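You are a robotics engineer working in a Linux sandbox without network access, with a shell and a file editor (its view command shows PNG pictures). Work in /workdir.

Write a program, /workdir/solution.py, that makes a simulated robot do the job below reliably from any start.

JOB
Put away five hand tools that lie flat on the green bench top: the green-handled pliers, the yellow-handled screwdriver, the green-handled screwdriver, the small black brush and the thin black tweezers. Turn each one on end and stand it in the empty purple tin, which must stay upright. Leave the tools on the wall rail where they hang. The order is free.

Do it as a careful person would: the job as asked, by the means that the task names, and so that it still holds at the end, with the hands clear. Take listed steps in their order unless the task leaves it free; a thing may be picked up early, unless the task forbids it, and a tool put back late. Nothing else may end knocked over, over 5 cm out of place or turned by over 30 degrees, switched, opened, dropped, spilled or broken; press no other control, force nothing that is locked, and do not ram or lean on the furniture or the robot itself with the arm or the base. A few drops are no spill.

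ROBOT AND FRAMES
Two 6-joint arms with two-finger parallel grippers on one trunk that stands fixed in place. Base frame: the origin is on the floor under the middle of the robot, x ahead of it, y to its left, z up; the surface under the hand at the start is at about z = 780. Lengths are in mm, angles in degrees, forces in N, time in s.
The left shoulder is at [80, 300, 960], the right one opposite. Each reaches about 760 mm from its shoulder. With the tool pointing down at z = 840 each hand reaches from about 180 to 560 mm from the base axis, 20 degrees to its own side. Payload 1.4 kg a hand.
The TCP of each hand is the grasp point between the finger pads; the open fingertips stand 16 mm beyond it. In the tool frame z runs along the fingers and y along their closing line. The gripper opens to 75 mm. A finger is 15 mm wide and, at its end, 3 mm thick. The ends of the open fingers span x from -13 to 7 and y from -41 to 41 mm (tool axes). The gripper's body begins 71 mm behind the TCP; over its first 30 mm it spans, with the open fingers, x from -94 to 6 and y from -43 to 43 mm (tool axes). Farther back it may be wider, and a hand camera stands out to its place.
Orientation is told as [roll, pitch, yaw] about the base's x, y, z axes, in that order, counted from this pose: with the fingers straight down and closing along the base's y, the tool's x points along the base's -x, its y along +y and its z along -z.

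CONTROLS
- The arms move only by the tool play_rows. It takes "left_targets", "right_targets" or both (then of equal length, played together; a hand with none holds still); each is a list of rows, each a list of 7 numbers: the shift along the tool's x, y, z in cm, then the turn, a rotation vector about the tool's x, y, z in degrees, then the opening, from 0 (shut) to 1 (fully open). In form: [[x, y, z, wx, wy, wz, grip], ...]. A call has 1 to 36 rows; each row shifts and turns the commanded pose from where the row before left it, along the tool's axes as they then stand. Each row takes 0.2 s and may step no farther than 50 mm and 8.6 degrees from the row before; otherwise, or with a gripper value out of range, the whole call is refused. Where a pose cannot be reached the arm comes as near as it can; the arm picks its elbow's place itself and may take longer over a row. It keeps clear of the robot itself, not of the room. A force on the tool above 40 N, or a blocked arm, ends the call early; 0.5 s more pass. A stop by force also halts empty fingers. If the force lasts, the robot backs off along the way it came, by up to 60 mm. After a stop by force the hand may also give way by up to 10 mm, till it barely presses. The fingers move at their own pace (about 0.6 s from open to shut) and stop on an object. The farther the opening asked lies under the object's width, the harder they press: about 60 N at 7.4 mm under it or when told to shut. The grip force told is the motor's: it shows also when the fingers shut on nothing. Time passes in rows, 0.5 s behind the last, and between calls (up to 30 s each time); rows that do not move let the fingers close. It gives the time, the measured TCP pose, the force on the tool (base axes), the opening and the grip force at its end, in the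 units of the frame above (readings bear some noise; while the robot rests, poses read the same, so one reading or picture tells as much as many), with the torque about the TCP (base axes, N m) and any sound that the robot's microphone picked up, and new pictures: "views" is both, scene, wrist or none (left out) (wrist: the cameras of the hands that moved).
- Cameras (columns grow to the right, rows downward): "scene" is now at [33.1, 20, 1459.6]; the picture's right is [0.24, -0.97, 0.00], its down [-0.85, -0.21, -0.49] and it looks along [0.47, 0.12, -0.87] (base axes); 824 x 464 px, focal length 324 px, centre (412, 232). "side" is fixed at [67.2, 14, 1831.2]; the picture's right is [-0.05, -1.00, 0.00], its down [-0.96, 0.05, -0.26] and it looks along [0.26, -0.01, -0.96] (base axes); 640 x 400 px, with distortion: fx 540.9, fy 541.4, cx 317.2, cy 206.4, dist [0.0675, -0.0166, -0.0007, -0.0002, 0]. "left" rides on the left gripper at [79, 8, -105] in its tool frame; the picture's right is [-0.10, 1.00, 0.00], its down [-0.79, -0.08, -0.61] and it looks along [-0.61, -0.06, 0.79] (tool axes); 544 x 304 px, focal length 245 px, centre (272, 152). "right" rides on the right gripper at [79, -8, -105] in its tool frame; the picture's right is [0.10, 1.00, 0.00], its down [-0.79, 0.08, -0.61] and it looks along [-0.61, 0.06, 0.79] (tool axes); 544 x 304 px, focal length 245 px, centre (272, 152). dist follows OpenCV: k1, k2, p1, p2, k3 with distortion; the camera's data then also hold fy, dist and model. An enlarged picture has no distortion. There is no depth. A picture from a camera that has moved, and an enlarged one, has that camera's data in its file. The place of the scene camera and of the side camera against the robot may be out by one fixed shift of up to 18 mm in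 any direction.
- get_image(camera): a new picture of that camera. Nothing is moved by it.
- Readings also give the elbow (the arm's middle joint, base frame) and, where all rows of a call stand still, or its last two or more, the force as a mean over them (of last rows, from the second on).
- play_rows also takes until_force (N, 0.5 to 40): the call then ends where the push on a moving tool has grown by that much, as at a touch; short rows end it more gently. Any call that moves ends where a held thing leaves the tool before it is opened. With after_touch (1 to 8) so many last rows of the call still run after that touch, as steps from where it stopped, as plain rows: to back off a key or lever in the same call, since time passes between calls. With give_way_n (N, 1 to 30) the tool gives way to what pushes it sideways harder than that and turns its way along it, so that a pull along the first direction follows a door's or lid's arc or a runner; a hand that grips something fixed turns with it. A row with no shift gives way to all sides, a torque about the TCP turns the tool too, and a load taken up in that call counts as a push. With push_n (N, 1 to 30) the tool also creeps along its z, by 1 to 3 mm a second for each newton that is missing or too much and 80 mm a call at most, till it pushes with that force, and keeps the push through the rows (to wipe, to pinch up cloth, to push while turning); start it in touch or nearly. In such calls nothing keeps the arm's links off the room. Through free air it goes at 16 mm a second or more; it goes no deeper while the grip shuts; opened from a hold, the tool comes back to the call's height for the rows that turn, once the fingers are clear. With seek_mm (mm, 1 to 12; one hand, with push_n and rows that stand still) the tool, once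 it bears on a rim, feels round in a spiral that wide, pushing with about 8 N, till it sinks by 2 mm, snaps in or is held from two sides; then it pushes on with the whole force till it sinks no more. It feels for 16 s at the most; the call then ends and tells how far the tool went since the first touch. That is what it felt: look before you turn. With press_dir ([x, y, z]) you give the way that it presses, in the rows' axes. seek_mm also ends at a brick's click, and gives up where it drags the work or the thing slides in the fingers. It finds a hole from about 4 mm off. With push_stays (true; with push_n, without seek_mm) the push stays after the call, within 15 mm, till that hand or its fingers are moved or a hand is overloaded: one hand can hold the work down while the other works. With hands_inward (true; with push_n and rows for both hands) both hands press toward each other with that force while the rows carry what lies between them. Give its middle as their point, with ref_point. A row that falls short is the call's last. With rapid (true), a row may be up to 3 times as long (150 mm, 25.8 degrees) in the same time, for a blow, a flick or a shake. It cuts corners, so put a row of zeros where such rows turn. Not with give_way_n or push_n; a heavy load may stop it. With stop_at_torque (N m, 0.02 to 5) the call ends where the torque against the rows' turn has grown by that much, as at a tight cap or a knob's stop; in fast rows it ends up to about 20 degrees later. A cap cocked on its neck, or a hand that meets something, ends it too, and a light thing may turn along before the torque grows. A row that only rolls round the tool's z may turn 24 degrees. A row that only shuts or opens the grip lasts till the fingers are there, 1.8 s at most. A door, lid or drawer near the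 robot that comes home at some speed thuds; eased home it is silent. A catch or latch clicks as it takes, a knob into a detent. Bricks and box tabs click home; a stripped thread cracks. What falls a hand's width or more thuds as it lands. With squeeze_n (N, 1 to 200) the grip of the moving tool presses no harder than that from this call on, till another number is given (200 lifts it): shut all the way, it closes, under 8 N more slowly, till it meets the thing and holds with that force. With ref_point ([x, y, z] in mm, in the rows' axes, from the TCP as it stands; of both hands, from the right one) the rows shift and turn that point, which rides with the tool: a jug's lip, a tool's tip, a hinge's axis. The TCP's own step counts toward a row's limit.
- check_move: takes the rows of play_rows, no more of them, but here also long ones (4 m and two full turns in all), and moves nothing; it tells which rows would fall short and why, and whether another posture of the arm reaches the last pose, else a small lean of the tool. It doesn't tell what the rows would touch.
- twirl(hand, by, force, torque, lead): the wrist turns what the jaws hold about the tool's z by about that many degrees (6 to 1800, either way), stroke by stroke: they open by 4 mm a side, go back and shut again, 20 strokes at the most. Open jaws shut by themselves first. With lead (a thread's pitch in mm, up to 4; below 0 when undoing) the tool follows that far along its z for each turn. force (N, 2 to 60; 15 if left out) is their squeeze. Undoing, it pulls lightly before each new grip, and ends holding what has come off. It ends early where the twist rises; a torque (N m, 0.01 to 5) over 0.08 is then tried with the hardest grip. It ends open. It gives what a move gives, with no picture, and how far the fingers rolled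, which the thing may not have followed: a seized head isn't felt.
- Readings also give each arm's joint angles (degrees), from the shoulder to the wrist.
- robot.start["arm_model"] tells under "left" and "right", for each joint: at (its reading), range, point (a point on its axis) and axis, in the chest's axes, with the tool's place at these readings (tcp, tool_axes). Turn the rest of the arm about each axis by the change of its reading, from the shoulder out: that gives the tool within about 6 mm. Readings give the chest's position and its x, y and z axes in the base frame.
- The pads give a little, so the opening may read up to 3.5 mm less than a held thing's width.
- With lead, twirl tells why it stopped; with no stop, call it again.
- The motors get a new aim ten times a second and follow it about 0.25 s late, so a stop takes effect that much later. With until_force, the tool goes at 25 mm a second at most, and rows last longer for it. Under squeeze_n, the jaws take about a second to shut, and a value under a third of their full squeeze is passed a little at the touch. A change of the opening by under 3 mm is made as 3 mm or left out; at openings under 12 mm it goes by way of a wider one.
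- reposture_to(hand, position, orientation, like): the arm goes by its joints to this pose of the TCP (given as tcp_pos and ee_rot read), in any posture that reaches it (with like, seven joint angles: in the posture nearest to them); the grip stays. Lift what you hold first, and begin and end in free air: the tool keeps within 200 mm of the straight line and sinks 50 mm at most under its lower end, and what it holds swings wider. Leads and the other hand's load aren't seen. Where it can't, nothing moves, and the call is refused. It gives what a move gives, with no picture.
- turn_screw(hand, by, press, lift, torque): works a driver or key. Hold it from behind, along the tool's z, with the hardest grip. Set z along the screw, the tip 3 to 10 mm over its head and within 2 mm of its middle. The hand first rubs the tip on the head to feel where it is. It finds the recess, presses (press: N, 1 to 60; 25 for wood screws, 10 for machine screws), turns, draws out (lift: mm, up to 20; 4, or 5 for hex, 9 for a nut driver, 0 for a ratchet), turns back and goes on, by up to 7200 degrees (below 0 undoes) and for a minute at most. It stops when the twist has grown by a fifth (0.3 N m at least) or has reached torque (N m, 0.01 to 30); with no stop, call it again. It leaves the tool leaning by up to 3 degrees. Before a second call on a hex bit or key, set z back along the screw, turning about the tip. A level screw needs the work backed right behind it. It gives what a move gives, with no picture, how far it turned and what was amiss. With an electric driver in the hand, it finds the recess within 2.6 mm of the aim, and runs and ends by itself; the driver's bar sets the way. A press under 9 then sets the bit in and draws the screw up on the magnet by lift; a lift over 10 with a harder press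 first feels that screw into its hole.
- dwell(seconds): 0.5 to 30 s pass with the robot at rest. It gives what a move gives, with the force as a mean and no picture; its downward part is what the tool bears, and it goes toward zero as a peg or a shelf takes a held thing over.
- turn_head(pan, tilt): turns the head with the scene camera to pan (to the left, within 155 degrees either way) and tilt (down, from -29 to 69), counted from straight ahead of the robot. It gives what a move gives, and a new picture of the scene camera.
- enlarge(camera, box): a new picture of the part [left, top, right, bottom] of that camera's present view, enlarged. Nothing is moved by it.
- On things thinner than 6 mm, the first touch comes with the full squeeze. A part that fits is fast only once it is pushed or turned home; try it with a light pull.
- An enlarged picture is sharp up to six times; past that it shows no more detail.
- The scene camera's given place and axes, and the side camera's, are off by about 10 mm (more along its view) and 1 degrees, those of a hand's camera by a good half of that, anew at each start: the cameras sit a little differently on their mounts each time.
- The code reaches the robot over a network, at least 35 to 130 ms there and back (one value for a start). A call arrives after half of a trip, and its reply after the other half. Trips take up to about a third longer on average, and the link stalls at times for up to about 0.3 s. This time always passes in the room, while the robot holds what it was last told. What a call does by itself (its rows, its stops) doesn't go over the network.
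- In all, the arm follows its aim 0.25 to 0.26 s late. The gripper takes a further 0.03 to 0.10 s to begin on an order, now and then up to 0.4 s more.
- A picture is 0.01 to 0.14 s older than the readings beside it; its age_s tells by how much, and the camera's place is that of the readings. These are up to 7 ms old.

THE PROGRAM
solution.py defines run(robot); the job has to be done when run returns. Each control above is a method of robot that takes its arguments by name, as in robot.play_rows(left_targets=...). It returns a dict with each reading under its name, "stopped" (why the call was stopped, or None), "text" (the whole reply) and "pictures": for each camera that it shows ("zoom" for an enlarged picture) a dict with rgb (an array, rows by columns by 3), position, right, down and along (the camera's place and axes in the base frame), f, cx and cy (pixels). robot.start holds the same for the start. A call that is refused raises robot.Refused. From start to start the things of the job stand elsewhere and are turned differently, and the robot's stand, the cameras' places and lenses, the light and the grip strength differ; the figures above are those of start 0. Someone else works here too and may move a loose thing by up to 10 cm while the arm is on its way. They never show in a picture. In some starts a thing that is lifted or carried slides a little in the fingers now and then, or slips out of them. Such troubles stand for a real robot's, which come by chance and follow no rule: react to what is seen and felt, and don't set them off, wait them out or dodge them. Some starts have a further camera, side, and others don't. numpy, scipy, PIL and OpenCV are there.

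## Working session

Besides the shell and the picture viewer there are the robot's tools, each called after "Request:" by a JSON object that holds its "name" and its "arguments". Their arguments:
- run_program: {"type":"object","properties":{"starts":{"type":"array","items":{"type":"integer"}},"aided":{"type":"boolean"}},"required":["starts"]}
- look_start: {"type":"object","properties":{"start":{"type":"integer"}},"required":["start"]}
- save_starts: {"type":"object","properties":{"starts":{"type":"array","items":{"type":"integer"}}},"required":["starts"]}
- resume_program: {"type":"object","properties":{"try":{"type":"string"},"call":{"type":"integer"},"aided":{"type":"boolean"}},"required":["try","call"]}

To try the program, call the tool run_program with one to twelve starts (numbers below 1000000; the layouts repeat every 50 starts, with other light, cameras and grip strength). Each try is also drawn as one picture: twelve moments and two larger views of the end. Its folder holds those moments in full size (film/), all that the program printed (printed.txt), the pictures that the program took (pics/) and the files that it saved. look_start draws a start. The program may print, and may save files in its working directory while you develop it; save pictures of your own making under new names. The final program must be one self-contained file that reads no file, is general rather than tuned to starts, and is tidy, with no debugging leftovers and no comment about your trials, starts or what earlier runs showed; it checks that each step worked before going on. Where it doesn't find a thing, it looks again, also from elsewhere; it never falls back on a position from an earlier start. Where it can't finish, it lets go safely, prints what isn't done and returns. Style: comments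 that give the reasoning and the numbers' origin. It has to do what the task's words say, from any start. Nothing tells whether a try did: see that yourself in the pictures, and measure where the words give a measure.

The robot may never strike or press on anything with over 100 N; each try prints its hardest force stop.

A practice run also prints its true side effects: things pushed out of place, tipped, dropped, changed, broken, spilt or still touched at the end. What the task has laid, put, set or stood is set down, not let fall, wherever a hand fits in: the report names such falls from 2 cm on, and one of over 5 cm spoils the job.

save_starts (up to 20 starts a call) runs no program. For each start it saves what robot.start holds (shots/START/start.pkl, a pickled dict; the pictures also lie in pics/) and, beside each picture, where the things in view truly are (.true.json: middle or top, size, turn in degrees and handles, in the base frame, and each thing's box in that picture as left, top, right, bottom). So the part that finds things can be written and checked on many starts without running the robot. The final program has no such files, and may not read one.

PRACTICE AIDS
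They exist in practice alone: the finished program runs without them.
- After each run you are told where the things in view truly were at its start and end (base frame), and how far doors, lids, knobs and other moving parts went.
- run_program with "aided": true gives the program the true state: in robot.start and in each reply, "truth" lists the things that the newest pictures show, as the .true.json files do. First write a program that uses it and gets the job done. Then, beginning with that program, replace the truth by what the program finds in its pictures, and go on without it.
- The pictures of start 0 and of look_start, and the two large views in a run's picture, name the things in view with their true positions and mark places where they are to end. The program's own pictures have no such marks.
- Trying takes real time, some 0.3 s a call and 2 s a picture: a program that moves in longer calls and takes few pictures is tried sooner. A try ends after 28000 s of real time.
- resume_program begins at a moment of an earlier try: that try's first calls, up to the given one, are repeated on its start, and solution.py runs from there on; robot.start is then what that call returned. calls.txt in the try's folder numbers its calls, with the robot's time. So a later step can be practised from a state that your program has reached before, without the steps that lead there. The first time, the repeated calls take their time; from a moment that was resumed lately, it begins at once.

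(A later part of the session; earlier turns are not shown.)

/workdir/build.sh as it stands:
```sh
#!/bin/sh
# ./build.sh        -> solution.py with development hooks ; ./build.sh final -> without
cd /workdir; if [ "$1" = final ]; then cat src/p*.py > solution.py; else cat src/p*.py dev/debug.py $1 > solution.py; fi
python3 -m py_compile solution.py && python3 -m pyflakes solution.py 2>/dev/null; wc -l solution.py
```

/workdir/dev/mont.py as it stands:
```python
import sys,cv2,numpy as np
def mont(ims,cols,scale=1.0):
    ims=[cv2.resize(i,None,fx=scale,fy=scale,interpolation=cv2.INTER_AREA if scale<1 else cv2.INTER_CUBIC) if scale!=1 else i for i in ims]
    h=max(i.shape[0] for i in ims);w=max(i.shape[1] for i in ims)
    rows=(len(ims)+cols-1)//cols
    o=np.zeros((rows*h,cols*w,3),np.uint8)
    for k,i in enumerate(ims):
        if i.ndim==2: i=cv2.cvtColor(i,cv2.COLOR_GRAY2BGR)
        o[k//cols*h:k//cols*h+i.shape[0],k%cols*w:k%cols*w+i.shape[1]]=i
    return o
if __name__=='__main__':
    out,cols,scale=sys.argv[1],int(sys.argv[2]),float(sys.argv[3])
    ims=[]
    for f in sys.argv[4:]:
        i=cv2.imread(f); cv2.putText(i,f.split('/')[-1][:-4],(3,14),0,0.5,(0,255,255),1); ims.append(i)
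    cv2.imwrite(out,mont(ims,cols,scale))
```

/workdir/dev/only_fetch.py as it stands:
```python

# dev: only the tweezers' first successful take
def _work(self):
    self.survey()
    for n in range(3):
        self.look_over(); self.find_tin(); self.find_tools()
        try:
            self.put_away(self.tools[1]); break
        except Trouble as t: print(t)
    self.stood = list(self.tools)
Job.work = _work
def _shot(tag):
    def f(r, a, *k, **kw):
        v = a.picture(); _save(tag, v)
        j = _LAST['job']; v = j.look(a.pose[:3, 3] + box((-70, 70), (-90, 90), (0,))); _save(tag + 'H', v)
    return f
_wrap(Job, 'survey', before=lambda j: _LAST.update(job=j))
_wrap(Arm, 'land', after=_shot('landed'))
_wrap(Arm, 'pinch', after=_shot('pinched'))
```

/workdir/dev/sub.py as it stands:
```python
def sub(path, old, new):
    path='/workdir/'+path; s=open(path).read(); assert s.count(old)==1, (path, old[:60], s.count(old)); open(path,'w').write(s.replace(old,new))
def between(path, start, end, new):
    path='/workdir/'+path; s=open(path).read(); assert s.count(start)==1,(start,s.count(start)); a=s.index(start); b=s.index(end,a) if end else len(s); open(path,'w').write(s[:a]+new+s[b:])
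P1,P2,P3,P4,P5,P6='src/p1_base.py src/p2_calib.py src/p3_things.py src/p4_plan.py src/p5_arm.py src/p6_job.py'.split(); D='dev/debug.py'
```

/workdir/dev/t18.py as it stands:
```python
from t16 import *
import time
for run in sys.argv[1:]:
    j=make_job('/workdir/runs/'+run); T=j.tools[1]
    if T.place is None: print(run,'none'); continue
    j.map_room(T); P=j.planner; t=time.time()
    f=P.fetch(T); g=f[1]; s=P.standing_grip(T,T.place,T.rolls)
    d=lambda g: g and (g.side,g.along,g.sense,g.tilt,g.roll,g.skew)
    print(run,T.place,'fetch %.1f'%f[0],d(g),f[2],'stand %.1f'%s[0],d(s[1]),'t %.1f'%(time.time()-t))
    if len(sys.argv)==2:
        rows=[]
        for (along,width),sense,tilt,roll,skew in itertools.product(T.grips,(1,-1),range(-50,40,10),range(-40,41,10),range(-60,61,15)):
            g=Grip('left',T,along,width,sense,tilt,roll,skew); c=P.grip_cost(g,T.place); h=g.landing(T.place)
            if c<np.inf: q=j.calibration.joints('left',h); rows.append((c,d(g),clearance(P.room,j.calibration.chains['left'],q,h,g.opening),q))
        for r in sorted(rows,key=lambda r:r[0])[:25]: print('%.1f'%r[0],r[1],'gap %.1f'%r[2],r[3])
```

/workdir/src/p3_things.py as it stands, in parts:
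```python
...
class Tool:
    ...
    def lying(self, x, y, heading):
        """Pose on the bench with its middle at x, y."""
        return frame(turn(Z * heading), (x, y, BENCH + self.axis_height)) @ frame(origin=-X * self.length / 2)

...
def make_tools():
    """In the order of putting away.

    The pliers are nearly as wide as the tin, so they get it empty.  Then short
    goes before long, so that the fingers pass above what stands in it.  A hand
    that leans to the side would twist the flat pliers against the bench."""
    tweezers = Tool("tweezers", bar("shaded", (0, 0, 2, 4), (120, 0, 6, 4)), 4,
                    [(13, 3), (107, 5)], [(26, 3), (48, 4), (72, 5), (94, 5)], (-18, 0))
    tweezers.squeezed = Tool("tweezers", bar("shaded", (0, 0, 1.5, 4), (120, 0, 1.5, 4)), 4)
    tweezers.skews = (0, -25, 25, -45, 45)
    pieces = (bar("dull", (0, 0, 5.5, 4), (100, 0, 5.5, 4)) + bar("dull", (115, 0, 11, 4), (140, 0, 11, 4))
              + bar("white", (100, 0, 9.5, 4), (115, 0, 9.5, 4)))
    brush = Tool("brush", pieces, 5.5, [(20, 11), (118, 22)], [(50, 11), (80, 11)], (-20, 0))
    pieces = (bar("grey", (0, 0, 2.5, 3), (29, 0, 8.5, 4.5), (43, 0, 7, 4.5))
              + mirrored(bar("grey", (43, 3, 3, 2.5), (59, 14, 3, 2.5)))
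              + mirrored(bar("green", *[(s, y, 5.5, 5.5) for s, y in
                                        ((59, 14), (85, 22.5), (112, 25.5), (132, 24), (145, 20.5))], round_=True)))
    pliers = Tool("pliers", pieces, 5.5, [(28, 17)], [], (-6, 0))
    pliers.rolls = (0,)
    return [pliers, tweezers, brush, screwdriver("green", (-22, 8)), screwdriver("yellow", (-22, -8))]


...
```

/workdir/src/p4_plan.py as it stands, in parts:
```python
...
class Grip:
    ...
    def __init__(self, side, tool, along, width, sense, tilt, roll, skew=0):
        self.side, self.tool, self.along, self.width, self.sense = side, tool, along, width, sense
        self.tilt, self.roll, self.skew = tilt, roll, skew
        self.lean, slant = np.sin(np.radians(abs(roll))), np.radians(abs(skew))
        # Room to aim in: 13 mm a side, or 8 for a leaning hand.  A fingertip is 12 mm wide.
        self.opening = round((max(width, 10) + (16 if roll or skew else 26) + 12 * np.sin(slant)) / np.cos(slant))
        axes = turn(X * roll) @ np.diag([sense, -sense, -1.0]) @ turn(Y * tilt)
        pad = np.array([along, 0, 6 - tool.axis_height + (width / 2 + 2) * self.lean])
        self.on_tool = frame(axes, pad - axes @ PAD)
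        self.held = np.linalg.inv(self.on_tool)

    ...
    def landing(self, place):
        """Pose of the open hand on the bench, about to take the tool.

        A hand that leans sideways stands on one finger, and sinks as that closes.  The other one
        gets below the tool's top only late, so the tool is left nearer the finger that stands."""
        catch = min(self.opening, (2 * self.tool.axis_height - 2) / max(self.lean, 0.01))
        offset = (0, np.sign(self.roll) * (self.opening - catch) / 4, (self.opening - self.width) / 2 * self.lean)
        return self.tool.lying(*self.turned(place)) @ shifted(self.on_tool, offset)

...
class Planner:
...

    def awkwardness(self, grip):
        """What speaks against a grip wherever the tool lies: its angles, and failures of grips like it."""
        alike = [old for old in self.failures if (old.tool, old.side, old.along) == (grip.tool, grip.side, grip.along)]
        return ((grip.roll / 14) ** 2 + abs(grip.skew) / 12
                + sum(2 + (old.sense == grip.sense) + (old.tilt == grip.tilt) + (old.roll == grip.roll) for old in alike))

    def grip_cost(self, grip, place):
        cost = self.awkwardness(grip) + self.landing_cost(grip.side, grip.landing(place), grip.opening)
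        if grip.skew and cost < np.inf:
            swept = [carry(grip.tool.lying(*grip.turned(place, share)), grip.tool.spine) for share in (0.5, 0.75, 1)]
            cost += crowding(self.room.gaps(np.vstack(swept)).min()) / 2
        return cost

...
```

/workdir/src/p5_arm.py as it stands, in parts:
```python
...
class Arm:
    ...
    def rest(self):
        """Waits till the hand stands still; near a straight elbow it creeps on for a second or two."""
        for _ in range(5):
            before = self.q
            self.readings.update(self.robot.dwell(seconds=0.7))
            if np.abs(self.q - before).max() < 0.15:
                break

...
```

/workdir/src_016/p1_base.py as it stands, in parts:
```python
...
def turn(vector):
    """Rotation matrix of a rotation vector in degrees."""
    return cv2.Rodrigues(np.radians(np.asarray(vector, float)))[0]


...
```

Request:
{"name": "run_program", "arguments": {"starts": [7,53,52,107,103,102]}}

```text
start 7: the program ran to its end; ended at 136 s after 70 calls; force stops 0; side effects: none; picture: runs/018_start7/film.png
truly, at the start (base frame, mm): flat pliers middle [492.0, -237.0, 785.0], turned -180.0 degrees; tool tin middle [573.0, 39.0, 837.0], turned -171.0 degrees; anti-static brush middle [354.0, -58.0, 786.0], turned 41.0 degrees; cross-head screwdriver middle [450.0, -74.0, 789.0], turned -180.0 degrees; cross-head screwdriver middle [430.0, -254.0, 789.0], turned -180.0 degrees; tweezers middle [669.0, 266.0, 784.0], turned 107.0 degrees; supply board middle [430.0, 300.0, 789.0], turned -100.0 degrees; flat pliers moving half middle [463.0, -248.0, 785.0], turned to 0.0 degrees (shut 0.0, open 25.0); foam swab middle [514.0, 198.0, 784.0], turned -80.0 degrees; suspect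 fuse middle [371.0, 135.0, 785.0], turned -70.0 degrees; splicer battery middle [580.0, 350.0, 826.0], turned -90.0 degrees; hot air hose middle [572.0, -360.0, 795.0]; cooling fan module middle [480.0, 475.0, 794.0], turned -150.0 degrees; cooling fan rotor middle [490.0, 480.0, 796.0], turned to -0.0 degrees (shut 0.0, open 360.0); label tape middle [630.0, -320.0, 789.0], turned 180.0 degrees; spare driver direction slider middle [495.0, -521.0, 808.0], slid to 0.0 (shut 0.0, open 14.0)
truly, at the end (base frame, mm): flat pliers middle [492.0, -237.0, 785.0], turned -180.0 degrees; tool tin middle [573.0, 39.0, 837.0], turned -171.0 degrees; anti-static brush middle [354.0, -58.0, 786.0], turned 41.0 degrees; cross-head screwdriver middle [450.0, -74.0, 789.0], turned -180.0 degrees; cross-head screwdriver middle [430.0, -254.0, 789.0], turned -180.0 degrees; tweezers middle [404.0, 210.0, 786.0], turned 149.0 degrees; spare driver chuck middle [361.0, -545.0, 808.0], turned to -0.0 degrees (shut 0.0, open 360.0); red test probe middle [350.0, 604.0, 785.0], turned -90.0 degrees; black test probe middle [380.0, 604.0, 785.0], turned -90.0 degrees; spare driver trigger middle [435.0, -596.0, 808.0], slid to -0.0 (shut 0.0, open 6.0); spare cordless driver middle [448.0, -606.0, 808.0], turned 177.0 degrees; rubber foot middle [350.0, -735.0, 789.0], turned -80.0 degrees; spare driver direction slider middle [495.0, -521.0, 808.0], slid to 0.0 (shut 0.0, open 14.0); cooling fan rotor middle [490.0, 480.0, 796.0], turned to -0.0 degrees (shut 0.0, open 360.0); cooling fan module middle [480.0, 475.0, 794.0], turned -150.0 degrees; rubber foot middle [355.0, -761.0, 789.0], turned -80.0 degrees
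truly, parts that move: flat pliers moving half turns from 0 (shut) to 25 (open) degrees: 0 at the start, 0 to 0 on the way, 0 at the end; cooling fan rotor turns from 0 (shut) to 360 (open) degrees: -0 at the start, -0 to -0 on the way, -0 at the end; spare driver direction slider slides from 0 (shut) to 14 (open) mm: 0 at the start, 0 to 0 on the way, 0 at the end; spare driver chuck turns from 0 (shut) to 360 (open) degrees: -0 at the start, -0 to -0 on the way, -0 at the end; spare driver trigger slides from 0 (shut) to 6 (open) mm: -0 at the start, -0 to -0 on the way, -0 at the end; microscope power key slides from 0 (shut) to 3 (open) mm: -0 at the start, -0 to -0 on the way, -0 at the end; tweezers sprung leg turns from 0 (shut) to 4 (open) degrees: -0 at the start, -0 to 4.2 on the way, -0 at the end; hot air station power switch turns from -7 (shut) to 7 (open) degrees: -7 at the start, -7 to -7 on the way, -7 at the end
tweL lay | t 136 calls 70 cpu 20

start 53: the program ran to its end; ended at 146 s after 71 calls; force stops 0; side effects: none; picture: runs/018_start53/film.png
truly, at the start (base frame, mm): flat pliers middle [492.0, -187.0, 785.0], turned -180.0 degrees; tool tin middle [501.0, 123.0, 837.0], turned -7.0 degrees; anti-static brush middle [357.0, 1.0, 786.0], turned -112.0 degrees; cross-head screwdriver middle [450.0, -24.0, 789.0], turned -180.0 degrees; cross-head screwdriver middle [430.0, -204.0, 789.0], turned -180.0 degrees; tweezers middle [659.0, 268.0, 784.0], turned -39.0 degrees; supply board middle [430.0, 350.0, 789.0], turned -100.0 degrees; suspect fuse middle [371.0, 185.0, 785.0], turned -70.0 degrees; flat pliers moving half middle [463.0, -198.0, 785.0], turned to 0.0 degrees (shut 0.0, open 25.0); foam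 swab middle [514.0, 248.0, 784.0], turned -80.0 degrees; hot air hose middle [572.0, -310.0, 795.0]; spare driver chuck middle [361.0, -495.0, 808.0], turned to -0.0 degrees (shut 0.0, open 360.0); spare driver direction slider middle [495.0, -471.0, 808.0], slid to 0.0 (shut 0.0, open 14.0); splicer battery middle [580.0, 400.0, 826.0], turned -90.0 degrees; label tape middle [630.0, -270.0, 789.0], turned 180.0 degrees; cooling fan module middle [480.0, 525.0, 794.0], turned -150.0 degrees
truly, at the end (base frame, mm): flat pliers middle [492.0, -187.0, 785.0], turned -180.0 degrees; tool tin middle [501.0, 123.0, 837.0], turned -7.0 degrees; anti-static brush middle [357.0, 1.0, 786.0], turned -112.0 degrees; cross-head screwdriver middle [450.0, -24.0, 789.0], turned -180.0 degrees; cross-head screwdriver middle [430.0, -204.0, 789.0], turned -180.0 degrees; tweezers middle [413.0, 132.0, 784.0], turned 25.0 degrees; spare driver chuck middle [361.0, -495.0, 808.0], turned to -0.0 degrees (shut 0.0, open 360.0); red test probe middle [350.0, 654.0, 785.0], turned -90.0 degrees; black test probe middle [380.0, 654.0, 785.0], turned -90.0 degrees; spare driver trigger middle [435.0, -546.0, 808.0], slid to -0.0 (shut 0.0, open 6.0); rubber foot middle [350.0, -685.0, 789.0], turned -80.0 degrees; spare cordless driver middle [448.0, -556.0, 808.0], turned 177.0 degrees; rubber foot middle [355.0, -711.0, 789.0], turned -80.0 degrees; cooling fan rotor middle [490.0, 530.0, 796.0], turned to -0.0 degrees (shut 0.0, open 360.0); cooling fan module middle [480.0, 525.0, 794.0], turned -150.0 degrees; rubber foot middle [359.0, -736.0, 789.0], turned -80.0 degrees
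truly, parts that move: flat pliers moving half turns from 0 (shut) to 25 (open) degrees: 0 at the start, 0 to 0 on the way, 0 at the end; spare driver chuck turns from 0 (shut) to 360 (open) degrees: -0 at the start, -0 to -0 on the way, -0 at the end; spare driver direction slider slides from 0 (shut) to 14 (open) mm: 0 at the start, 0 to 0 on the way, 0 at the end; spare driver trigger slides from 0 (shut) to 6 (open) mm: -0 at the start, -0 to -0 on the way, -0 at the end; hot air station power switch turns from -7 (shut) to 7 (open) degrees: -7 at the start, -7 to -7 on the way, -7 at the end; cooling fan rotor turns from 0 (shut) to 360 (open) degrees: -0 at the start, -0 to -0 on the way, -0 at the end; tweezers sprung leg turns from 0 (shut) to 4 (open) degrees: -0 at the start, -0 to 4.2 on the way, -0 at the end; hot air station heat dial turns from 0 (shut) to 120 (open) degrees: 0 at the start, 0 to 0 on the way, 0 at the end
tweL lay | t 146 calls 71 cpu 19

start 52: the program ran to its end; ended at 144 s after 70 calls; force stops 0; side effects: none; picture: runs/018_start52/film.png
truly, at the start (base frame, mm): flat pliers middle [442.0, -237.0, 785.0], turned -180.0 degrees; tool tin middle [474.0, 51.0, 837.0], turned 7.0 degrees; anti-static brush middle [347.0, -82.0, 786.0], turned -90.0 degrees; cross-head screwdriver middle [400.0, -74.0, 789.0], turned -180.0 degrees; cross-head screwdriver middle [380.0, -254.0, 789.0], turned -180.0 degrees; tweezers middle [653.0, 278.0, 784.0], turned 164.0 degrees; supply board middle [380.0, 300.0, 789.0], turned -100.0 degrees; flat pliers moving half middle [413.0, -248.0, 785.0], turned to 0.0 degrees (shut 0.0, open 25.0); splicer battery middle [530.0, 350.0, 826.0], turned -90.0 degrees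; hot air hose middle [522.0, -360.0, 795.0]; foam swab middle [464.0, 198.0, 784.0], turned -80.0 degrees; cooling fan module middle [430.0, 475.0, 794.0], turned -150.0 degrees; cooling fan rotor middle [440.0, 480.0, 796.0], turned to -0.0 degrees (shut 0.0, open 360.0); label tape middle [580.0, -320.0, 789.0], turned 180.0 degrees; suspect fuse middle [321.0, 135.0, 785.0], turned -70.0 degrees; spare driver direction slider middle [445.0, -521.0, 808.0], slid to 0.0 (shut 0.0, open 14.0)
truly, at the end (base frame, mm): flat pliers middle [442.0, -237.0, 785.0], turned -180.0 degrees; tool tin middle [474.0, 51.0, 837.0], turned 7.0 degrees; anti-static brush middle [347.0, -82.0, 786.0], turned -90.0 degrees; cross-head screwdriver middle [400.0, -74.0, 789.0], turned -180.0 degrees; cross-head screwdriver middle [380.0, -254.0, 789.0], turned -180.0 degrees; tweezers middle [319.0, -243.0, 784.0], turned 89.0 degrees; spare driver chuck middle [311.0, -545.0, 808.0], turned to -0.0 degrees (shut 0.0, open 360.0); spare driver trigger middle [385.0, -596.0, 808.0], slid to -0.0 (shut 0.0, open 6.0); red test probe middle [300.0, 604.0, 785.0], turned -90.0 degrees; black test probe middle [330.0, 604.0, 785.0], turned -90.0 degrees; spare cordless driver middle [398.0, -606.0, 808.0], turned 177.0 degrees; microscope power key middle [600.0, 591.0, 1009.0], slid to -0.0 (shut 0.0, open 3.0); spare driver direction slider middle [445.0, -521.0, 808.0], slid to 0.0 (shut 0.0, open 14.0); cooling fan rotor middle [440.0, 480.0, 796.0], turned to -0.0 degrees (shut 0.0, open 360.0); cooling fan module middle [430.0, 475.0, 794.0], turned -150.0 degrees; rubber foot middle [300.0, -735.0, 789.0], turned -80.0 degrees
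truly, parts that move: flat pliers moving half turns from 0 (shut) to 25 (open) degrees: 0 at the start, 0 to 0 on the way, 0 at the end; cooling fan rotor turns from 0 (shut) to 360 (open) degrees: -0 at the start, -0 to -0 on the way, -0 at the end; spare driver direction slider slides from 0 (shut) to 14 (open) mm: 0 at the start, 0 to 0 on the way, 0 at the end; spare driver trigger slides from 0 (shut) to 6 (open) mm: -0 at the start, -0 to -0 on the way, -0 at the end; microscope power key slides from 0 (shut) to 3 (open) mm: -0 at the start, -0 to -0 on the way, -0 at the end; spare driver chuck turns from 0 (shut) to 360 (open) degrees: -0 at the start, -0 to -0 on the way, -0 at the end; tweezers sprung leg turns from 0 (shut) to 4 (open) degrees: -0 at the start, -0 to 4.2 on the way, -0 at the end; hot air station power switch turns from -7 (shut) to 7 (open) degrees: -7 at the start, -7 to -7 on the way, -7 at the end
tweL lay | t 144 calls 70 cpu 19

start 107: the program ran to its end; ended at 197 s after 118 calls; force stops 0; side effects: none; picture: runs/018_start107/film.png
truly, at the start (base frame, mm): flat pliers middle [492.0, -237.0, 785.0], turned -180.0 degrees; tool tin middle [573.0, 39.0, 837.0], turned -171.0 degrees; anti-static brush middle [354.0, -58.0, 786.0], turned 41.0 degrees; cross-head screwdriver middle [450.0, -74.0, 789.0], turned -180.0 degrees; cross-head screwdriver middle [430.0, -254.0, 789.0], turned -180.0 degrees; tweezers middle [669.0, 266.0, 784.0], turned 107.0 degrees; supply board middle [430.0, 300.0, 789.0], turned -100.0 degrees; flat pliers moving half middle [463.0, -248.0, 785.0], turned to 0.0 degrees (shut 0.0, open 25.0); foam swab middle [514.0, 198.0, 784.0], turned -80.0 degrees; suspect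 fuse middle [371.0, 135.0, 785.0], turned -70.0 degrees; splicer battery middle [580.0, 350.0, 826.0], turned -90.0 degrees; hot air hose middle [572.0, -360.0, 795.0]; cooling fan module middle [480.0, 475.0, 794.0], turned -150.0 degrees; cooling fan rotor middle [490.0, 480.0, 796.0], turned to -0.0 degrees (shut 0.0, open 360.0); label tape middle [630.0, -320.0, 789.0], turned 180.0 degrees; spare driver direction slider middle [495.0, -521.0, 808.0], slid to 0.0 (shut 0.0, open 14.0)
truly, at the end (base frame, mm): flat pliers middle [492.0, -237.0, 785.0], turned -180.0 degrees; tool tin middle [573.0, 39.0, 837.0], turned -171.0 degrees; anti-static brush middle [354.0, -58.0, 786.0], turned 41.0 degrees; cross-head screwdriver middle [450.0, -74.0, 789.0], turned -180.0 degrees; cross-head screwdriver middle [430.0, -254.0, 789.0], turned -180.0 degrees; tweezers middle [673.0, 264.0, 786.0], turned 83.0 degrees; spare driver chuck middle [361.0, -545.0, 808.0], turned to -0.0 degrees (shut 0.0, open 360.0); red test probe middle [350.0, 604.0, 785.0], turned -90.0 degrees; black test probe middle [380.0, 604.0, 785.0], turned -90.0 degrees; spare driver trigger middle [435.0, -596.0, 808.0], slid to -0.0 (shut 0.0, open 6.0); spare cordless driver middle [448.0, -606.0, 808.0], turned 177.0 degrees; rubber foot middle [350.0, -735.0, 789.0], turned -80.0 degrees; spare driver direction slider middle [495.0, -521.0, 808.0], slid to 0.0 (shut 0.0, open 14.0); cooling fan rotor middle [490.0, 480.0, 796.0], turned to -0.0 degrees (shut 0.0, open 360.0); cooling fan module middle [480.0, 475.0, 794.0], turned -150.0 degrees; rubber foot middle [355.0, -761.0, 789.0], turned -80.0 degrees
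truly, parts that move: flat pliers moving half turns from 0 (shut) to 25 (open) degrees: 0 at the start, 0 to 0 on the way, 0 at the end; cooling fan rotor turns from 0 (shut) to 360 (open) degrees: -0 at the start, -0 to -0 on the way, -0 at the end; spare driver direction slider slides from 0 (shut) to 14 (open) mm: 0 at the start, 0 to 0 on the way, 0 at the end; spare driver trigger slides from 0 (shut) to 6 (open) mm: -0 at the start, -0 to -0 on the way, -0 at the end; hot air station power switch turns from -7 (shut) to 7 (open) degrees: -7 at the start, -7 to -7 on the way, -7 at the end; spare driver chuck turns from 0 (shut) to 360 (open) degrees: -0 at the start, -0 to -0 on the way, -0 at the end; tweezers sprung leg turns from 0 (shut) to 4 (open) degrees: -0 at the start, -0 to 4.2 on the way, -0 at the end; microscope power key slides from 0 (shut) to 3 (open) mm: -0 at the start, -0 to -0 on the way, -0 at the end
the fingers closed to 0 mm on the tweezers
the fingers closed to 0 mm on the tweezers
the fingers closed to 0 mm on the tweezers
tweL T:the fingers closed to 0 mm on the tweezers tweL T:the fingers closed to 0 mm on the tweezers tweL T:the fingers closed to 0 mm on the tweezers | t 198 calls 118 cpu 23

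start 103: the program ran to its end; ended at 141 s after 70 calls; force stops 0; side effects: none; picture: runs/018_start103/film.png
truly, at the start (base frame, mm): flat pliers middle [492.0, -187.0, 785.0], turned -180.0 degrees; tool tin middle [501.0, 123.0, 837.0], turned -7.0 degrees; anti-static brush middle [357.0, 1.0, 786.0], turned -112.0 degrees; cross-head screwdriver middle [450.0, -24.0, 789.0], turned -180.0 degrees; cross-head screwdriver middle [430.0, -204.0, 789.0], turned -180.0 degrees; tweezers middle [659.0, 268.0, 784.0], turned -39.0 degrees; supply board middle [430.0, 350.0, 789.0], turned -100.0 degrees; suspect fuse middle [371.0, 185.0, 785.0], turned -70.0 degrees; flat pliers moving half middle [463.0, -198.0, 785.0], turned to 0.0 degrees (shut 0.0, open 25.0); foam swab middle [514.0, 248.0, 784.0], turned -80.0 degrees; hot air hose middle [572.0, -310.0, 795.0]; spare driver direction slider middle [495.0, -471.0, 808.0], slid to 0.0 (shut 0.0, open 14.0); spare driver chuck middle [361.0, -495.0, 808.0], turned to -0.0 degrees (shut 0.0, open 360.0); splicer battery middle [580.0, 400.0, 826.0], turned -90.0 degrees; label tape middle [630.0, -270.0, 789.0], turned 180.0 degrees; cooling fan module middle [480.0, 525.0, 794.0], turned -150.0 degrees
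truly, at the end (base frame, mm): flat pliers middle [492.0, -187.0, 785.0], turned -180.0 degrees; tool tin middle [502.0, 123.0, 837.0], turned -7.0 degrees; anti-static brush middle [357.0, 1.0, 786.0], turned -112.0 degrees; cross-head screwdriver middle [450.0, -24.0, 789.0], turned -180.0 degrees; cross-head screwdriver middle [430.0, -204.0, 789.0], turned -180.0 degrees; tweezers middle [404.0, 135.0, 784.0], turned 23.0 degrees; spare driver chuck middle [361.0, -495.0, 808.0], turned to -0.0 degrees (shut 0.0, open 360.0); red test probe middle [350.0, 654.0, 785.0], turned -90.0 degrees; black test probe middle [380.0, 654.0, 785.0], turned -90.0 degrees; spare driver trigger middle [435.0, -546.0, 808.0], slid to -0.0 (shut 0.0, open 6.0); rubber foot middle [350.0, -685.0, 789.0], turned -80.0 degrees; spare cordless driver middle [448.0, -556.0, 808.0], turned 177.0 degrees; rubber foot middle [355.0, -711.0, 789.0], turned -80.0 degrees; cooling fan rotor middle [490.0, 530.0, 796.0], turned to -0.0 degrees (shut 0.0, open 360.0); cooling fan module middle [480.0, 525.0, 794.0], turned -150.0 degrees; rubber foot middle [359.0, -736.0, 789.0], turned -80.0 degrees
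truly, parts that move: flat pliers moving half turns from 0 (shut) to 25 (open) degrees: 0 at the start, 0 to 0 on the way, 0 at the end; spare driver direction slider slides from 0 (shut) to 14 (open) mm: 0 at the start, 0 to 0 on the way, 0 at the end; spare driver chuck turns from 0 (shut) to 360 (open) degrees: -0 at the start, -0 to -0 on the way, -0 at the end; spare driver trigger slides from 0 (shut) to 6 (open) mm: -0 at the start, -0 to -0 on the way, -0 at the end; hot air station power switch turns from -7 (shut) to 7 (open) degrees: -7 at the start, -7 to -7 on the way, -7 at the end; cooling fan rotor turns from 0 (shut) to 360 (open) degrees: -0 at the start, -0 to -0 on the way, -0 at the end; microscope power key slides from 0 (shut) to 3 (open) mm: -0 at the start, -0 to -0 on the way, -0 at the end; tweezers sprung leg turns from 0 (shut) to 4 (open) degrees: -0 at the start, -0 to 4.2 on the way, -0 at the end
tweL lay | t 141 calls 70 cpu 19

start 102: the program ran to its end; ended at 142 s after 73 calls; force stops 0; side effects: none; picture: runs/018_start102/film.png
truly, at the start (base frame, mm): flat pliers middle [442.0, -237.0, 785.0], turned -180.0 degrees; tool tin middle [474.0, 51.0, 837.0], turned 7.0 degrees; anti-static brush middle [347.0, -82.0, 786.0], turned -90.0 degrees; cross-head screwdriver middle [400.0, -74.0, 789.0], turned -180.0 degrees; cross-head screwdriver middle [380.0, -254.0, 789.0], turned -180.0 degrees; tweezers middle [653.0, 278.0, 784.0], turned 164.0 degrees; supply board middle [380.0, 300.0, 789.0], turned -100.0 degrees; flat pliers moving half middle [413.0, -248.0, 785.0], turned to 0.0 degrees (shut 0.0, open 25.0); splicer battery middle [530.0, 350.0, 826.0], turned -90.0 degrees; hot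 air hose middle [522.0, -360.0, 795.0]; foam swab middle [464.0, 198.0, 784.0], turned -80.0 degrees; cooling fan module middle [430.0, 475.0, 794.0], turned -150.0 degrees; cooling fan rotor middle [440.0, 480.0, 796.0], turned to -0.0 degrees (shut 0.0, open 360.0); label tape middle [580.0, -320.0, 789.0], turned 180.0 degrees; suspect fuse middle [321.0, 135.0, 785.0], turned -70.0 degrees; spare driver direction slider middle [445.0, -521.0, 808.0], slid to 0.0 (shut 0.0, open 14.0)
truly, at the end (base frame, mm): flat pliers middle [442.0, -237.0, 785.0], turned -180.0 degrees; tool tin middle [474.0, 51.0, 837.0], turned 7.0 degrees; anti-static brush middle [347.0, -82.0, 786.0], turned -90.0 degrees; cross-head screwdriver middle [400.0, -74.0, 789.0], turned -180.0 degrees; cross-head screwdriver middle [380.0, -254.0, 789.0], turned -180.0 degrees; tweezers middle [322.0, -252.0, 784.0], turned 89.0 degrees; spare driver chuck middle [311.0, -545.0, 808.0], turned to -0.0 degrees (shut 0.0, open 360.0); spare driver trigger middle [385.0, -596.0, 808.0], slid to -0.0 (shut 0.0, open 6.0); red test probe middle [300.0, 604.0, 785.0], turned -90.0 degrees; black test probe middle [330.0, 604.0, 785.0], turned -90.0 degrees; microscope power key middle [600.0, 591.0, 1009.0], slid to -0.0 (shut 0.0, open 3.0); spare cordless driver middle [398.0, -606.0, 808.0], turned 177.0 degrees; spare driver direction slider middle [445.0, -521.0, 808.0], slid to 0.0 (shut 0.0, open 14.0); cooling fan rotor middle [440.0, 480.0, 796.0], turned to -0.0 degrees (shut 0.0, open 360.0); cooling fan module middle [430.0, 475.0, 794.0], turned -150.0 degrees; rubber foot middle [300.0, -735.0, 789.0], turned -80.0 degrees
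truly, parts that move: flat pliers moving half turns from 0 (shut) to 25 (open) degrees: 0 at the start, 0 to 0 on the way, 0 at the end; cooling fan rotor turns from 0 (shut) to 360 (open) degrees: -0 at the start, -0 to -0 on the way, -0 at the end; spare driver direction slider slides from 0 (shut) to 14 (open) mm: 0 at the start, 0 to 0 on the way, 0 at the end; hot air station power switch turns from -7 (shut) to 7 (open) degrees: -7 at the start, -7 to -7 on the way, -7 at the end; spare driver trigger slides from 0 (shut) to 6 (open) mm: -0 at the start, -0 to -0 on the way, -0 at the end; microscope power key slides from 0 (shut) to 3 (open) mm: -0 at the start, -0 to -0 on the way, -0 at the end; spare driver chuck turns from 0 (shut) to 360 (open) degrees: -0 at the start, -0 to -0 on the way, -0 at the end; tweezers sprung leg turns from 0 (shut) to 4 (open) degrees: -0 at the start, -0 to 4.2 on the way, -0 at the end
tweL lay | t 142 calls 73 cpu 19
```

```bash
cd /workdir && for s in 7 53 52 107 103 102; do echo == $s; grep -E "take|sight|landed|pinched|TROUBLE|lifted|STOP|PUT" runs/018_start$s/log.txt | cut -c1-220; done; ls runs/018_start107; python3 dev/mont.py v/a.png 3 0.9 $(ls runs/018_start107/d*_{landed,pinched}.jpg runs/018_start107/d*sight*.jpg| sort | head -12)
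```

```text
== 7
   76 c39 PUT tweezers [647.4 263.9 106.6]
   76 c39  take ('tweezers', 'left', 72, 1, 10, -20, -25)
  103 c43   sight [655.5 263.2 107.3] moved [ 8.1 -0.7  0.8] like 0.82
  107 c47   sight [655.8 262.2 107.1] moved [ 0.3 -1.  -0.2] like 0.85
  113 c52    landed z 802 short 0.9 [[803.4, 1.6], [802.5, 2.6]] [-0.5 -0.1] [-7.2, 1.8, 2.6]
  118 c59    pinched: moved [ 4.4  0.1 -3. ] [[801.3, 3.5], [799.0, 2.8]] [3.0, -0.2, 3.7] w 1.0
  121 c62   lifted, width 1.0
== 53
   77 c39 PUT tweezers [638.4 290.2 323.8]
   77 c39  take ('tweezers', 'left', 72, -1, -40, -10, 25)
  101 c43   sight [642.1 288.5 325. ] moved [ 3.7 -1.7  1.2] like 0.95
  105 c47   sight [640.4 286.1 324.3] moved [-1.7 -2.5 -0.7] like 0.97
  111 c52    landed z 797 short -2.0 [[795.8, 3.6], [795.5, 5.7]] [-2.6 -2.1] [0.0, 0.6, 5.7]
  120 c58    pinched: moved [ 4.9 -1.1  0.2] [[793.1, 3.9]] [-2.6, 0.0, 3.8] w 1.6
  123 c61   lifted, width 1.6
== 52
   79 c39 PUT tweezers [629.9 282.  164.8]
   79 c39  take ('tweezers', 'left', 72, 1, -30, -10, 25)
  104 c43   sight [638.4 282.6 165. ] moved [8.4 0.5 0.2] like 1.00
  109 c47   sight [636.6 283.6 165.3] moved [-1.8  1.   0.3] like 0.98
  116 c52    landed z 798 short 1.0 [[800.1, 5.5], [799.3, 7.5]] [-2.   1.6] [6.0, -2.0, 7.5]
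  120 c58    pinched: moved [ 5.  -2.1 -2.8] [[797.2, 4.0]] [0.4, 0.6, 5.1] w 1.1
  123 c61   lifted, width 1.1
== 107
   77 c39 PUT tweezers [648.9 264.8 106.8]
   77 c39  take ('tweezers', 'left', 72, 1, 10, -20, -25)
  104 c43   sight [656.2 266.  107. ] moved [7.4 1.2 0.2] like 0.76
  108 c47   sight [655.7 264.8 106.6] moved [-0.5 -1.2 -0.4] like 0.90
  113 c52    landed z 802 short 5.4 [[808.7, 1.1], [807.0, 2.7]] [ 3.9 -0.9] [1.7, -0.8, 2.7]
  119 c59    pinched: moved [ 0.   0.5 -3.9] [[806.4, 4.0], [805.0, 4.0]] [0.1, -0.3, 2.2] w 0.0
  119 c61   TROUBLE in take the fingers closed to 0 mm on the tweezers
  129 c66 PUT tweezers [656.2 262.8 104.6]
  129 c66  take ('tweezers', 'left', 72, -1, -40, -10, -45)
  138 c70   sight [657.1 268.2 104.7] moved [0.9 5.4 0.1] like 0.94
  142 c74   sight [659.  266.7 105.2] moved [ 1.9 -1.6  0.5] like 0.91
  148 c79    landed z 799 short 0.7 [[800.2, 3.1], [799.5, 4.5]] [-1.5  1.9] [1.9, -0.3, 4.5]
  155 c87    pinched: moved [ 4.6 -0.1 -3.2] [[797.1, 3.9], [795.8, 3.5]] [3.1, -0.4, 4.2] w 0.0
  155 c89   TROUBLE in take the fingers closed to 0 mm on the tweezers
  165 c94 PUT tweezers [656.9 266.1  79.8]
  165 c94  take ('tweezers', 'left', 13, 1, 0, -20, 0)
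  173 c98   sight [660.2 263.4  79.6] moved [ 3.4 -2.6 -0.2] like 0.89
  178 c102   sight [659.7 263.5  79.4] moved [-0.6  0.1 -0.2] like 0.99
  184 c107    landed z 801 short -1.1 [[800.3, 1.5], [799.5, 2.8]] [-2.2 -0.2] [1.4, 0.1, 2.8]
  188 c112    pinched: moved [-0.3  1.2 -2.7] [[796.7, 4.2]] [-2.5, 0.9, 2.9] w 0.0
  188 c114   TROUBLE in take the fingers closed to 0 mm on the tweezers
== 103
   76 c39 PUT tweezers [637.3 288.4 323.2]
   76 c39  take ('tweezers', 'left', 72, -1, -40, -10, 25)
  100 c43   sight [641.7 287.6 324.5] moved [ 4.4 -0.8  1.3] like 0.97
  104 c47   sight [642.5 285.2 324.3] moved [ 0.8 -2.3 -0.2] like 0.98
  110 c52    landed z 797 short -0.9 [[797.3, 2.4], [796.5, 4.7]] [-2.1  0.3] [-3.0, -0.1, 4.7]
  116 c58    pinched: moved [ 6.  -0.8 -0.7] [[794.2, 2.7]] [-0.2, 0.5, 3.4] w 1.0
  118 c61   lifted, width 1.0
== 102
   76 c39 PUT tweezers [628.3 282.3 524.1]
   76 c39  take ('tweezers', 'left', 72, 1, -30, 0, 25)
  102 c44   sight [636.4 281.7 525.1] moved [ 8.1 -0.6  1. ] like 0.99
  108 c49   sight [634.7 282.9 525. ] moved [-1.7  1.2 -0.2] like 0.96
  114 c54    landed z 795 short 2.1 [[797.1, 4.6], [797.2, 6.4]] [-2.2 -1. ] [2.0, 0.3, 6.4]
  118 c59    pinched: moved [ 3.5  1.7 -0.5] [] [-5.1, -0.1, 3.1] w 1.1
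  120 c62   lifted, width 1.1
calls.txt
d01_tin.jpg
d02_sight_tweez.jpg
d03_sight_tweez.jpg
d04_landed.jpg
d05_landedH.jpg
d06_pinched.jpg
d07_pinchedH.jpg
d08_tin.jpg
d09_sight_tweez.jpg
d10_sight_tweez.jpg
d11_landed.jpg
d12_landedH.jpg
d13_pinched.jpg
d14_pinchedH.jpg
d15_tin.jpg
d16_sight_tweez.jpg
d17_sight_tweez.jpg
d18_landed.jpg
d19_landedH.jpg
d20_pinched.jpg
d21_pinchedH.jpg
film
film.png
log.txt
pics
printed.txt
solution.py
```

View /workdir/v/a.png

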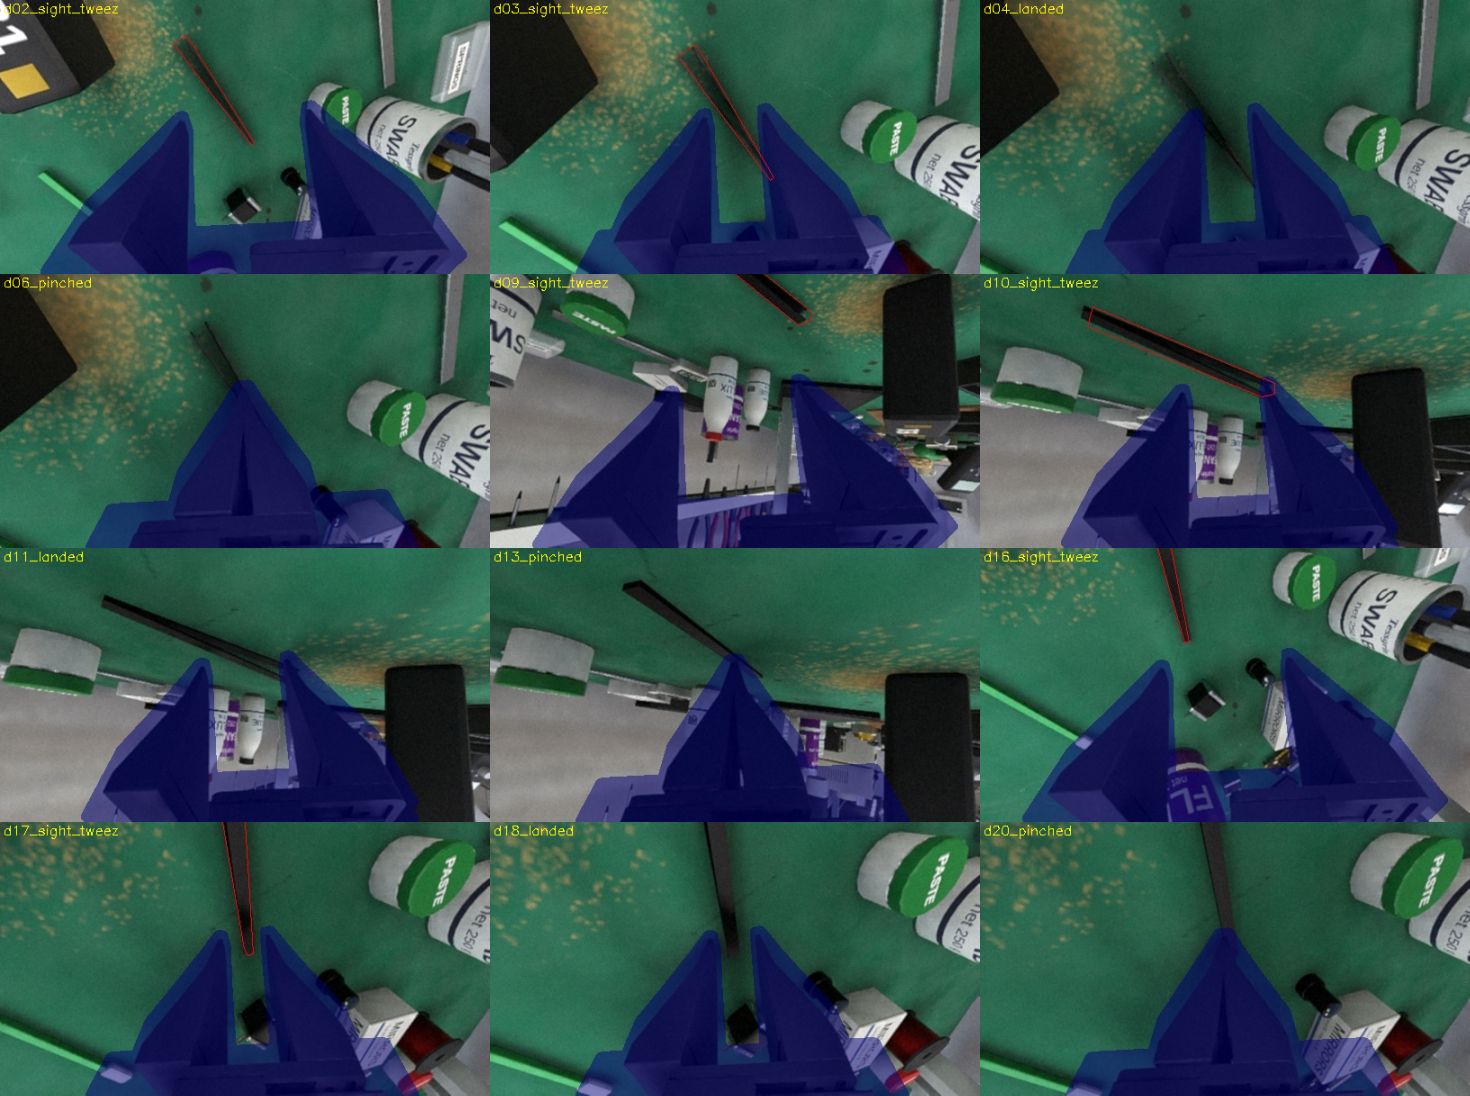

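```bash
cd /workdir/dev && python3 - <<'E'
from sub import *
between(P4,'        # Room to aim in:','        axes = turn(X * roll)','''        room = max(width, 10) + (16 if roll or skew else 26)       # 8 or 13 mm a side to aim in
        # A hand that leans sideways stands on one finger.  The other gets below the tool's top
        # only when they are nearly shut, so the standing one is left to sweep the tool in.
        self.bias = max(0, room - (2 * tool.axis_height - 3) / max(self.lean, 0.01)) / 2
        self.opening = round((room + 2 * self.bias + 12 * np.sin(slant)) / np.cos(slant))      # a fingertip is 12 mm wide
''')
between(P4,'        """Pose of the open hand on the bench, about','        return self.tool.lying(*self.turned','''        """Pose of the open hand on the bench, about to take the tool."""
        offset = (0, np.sign(self.roll) * self.bias, (self.opening - self.width) / 2 * self.lean)
''')
between(P4,'    def awkwardness','    def grip_cost','''    def awkwardness(self, grip):
        """What speaks against a grip wherever the tool lies: its angles, and failures of grips like it."""
        failed = [old for old in self.failures if old.tool is grip.tool]
        cost = (grip.roll / 14) ** 2 + (grip.skew / 15) ** 2
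        if failed and grip.width < 5:       # the tweezers may have been tipped over, and are flat at that end then
            cost += 4
        return cost + sum(2 + (old.sense == grip.sense) + (old.tilt == grip.tilt) + (old.roll == grip.roll)
                          for old in failed if (old.side, old.along) == (grip.side, grip.along))

''')
sub(P3,'(0, -25, 25, -45, 45)','(0, -15, 15, -30, 30)')
sub('dev/only_fetch.py','range(3)','range(5)')
E
cd /workdir && ./build.sh dev/only_fetch.py && cd dev && python3 t18.py 016_start57 016_start54 015_start53 015_start52 013_start9
```

```text
1672 solution.py
016_start57 [648.2 261.6 106.5] fetch 6.0 ('left', 72, 1, 0, -20, -15) (450, 90, 90) stand inf None t 1.6
016_start54 [546.1 231.7 342.6] fetch 2.8 ('left', 72, -1, -10, 0, 15) (450, 0, 330) stand inf None t 1.2
015_start53 [638.8 289.4 322.9] fetch 4.4 ('left', 72, -1, -40, 10, 15) (360, -240, 270) stand inf None t 1.1
015_start52 [628.5 280.3 164.3] fetch 4.5 ('left', 94, 1, -20, -10, 15) (300, -240, 90) stand inf None t 1.5
013_start9 [616.2 260.  268. ] fetch 3.5 ('left', 72, -1, 0, 10, -15) (360, 90, 210) stand 5.1 ('left', 107, -1, 0, 20, 0) t 1.5
```

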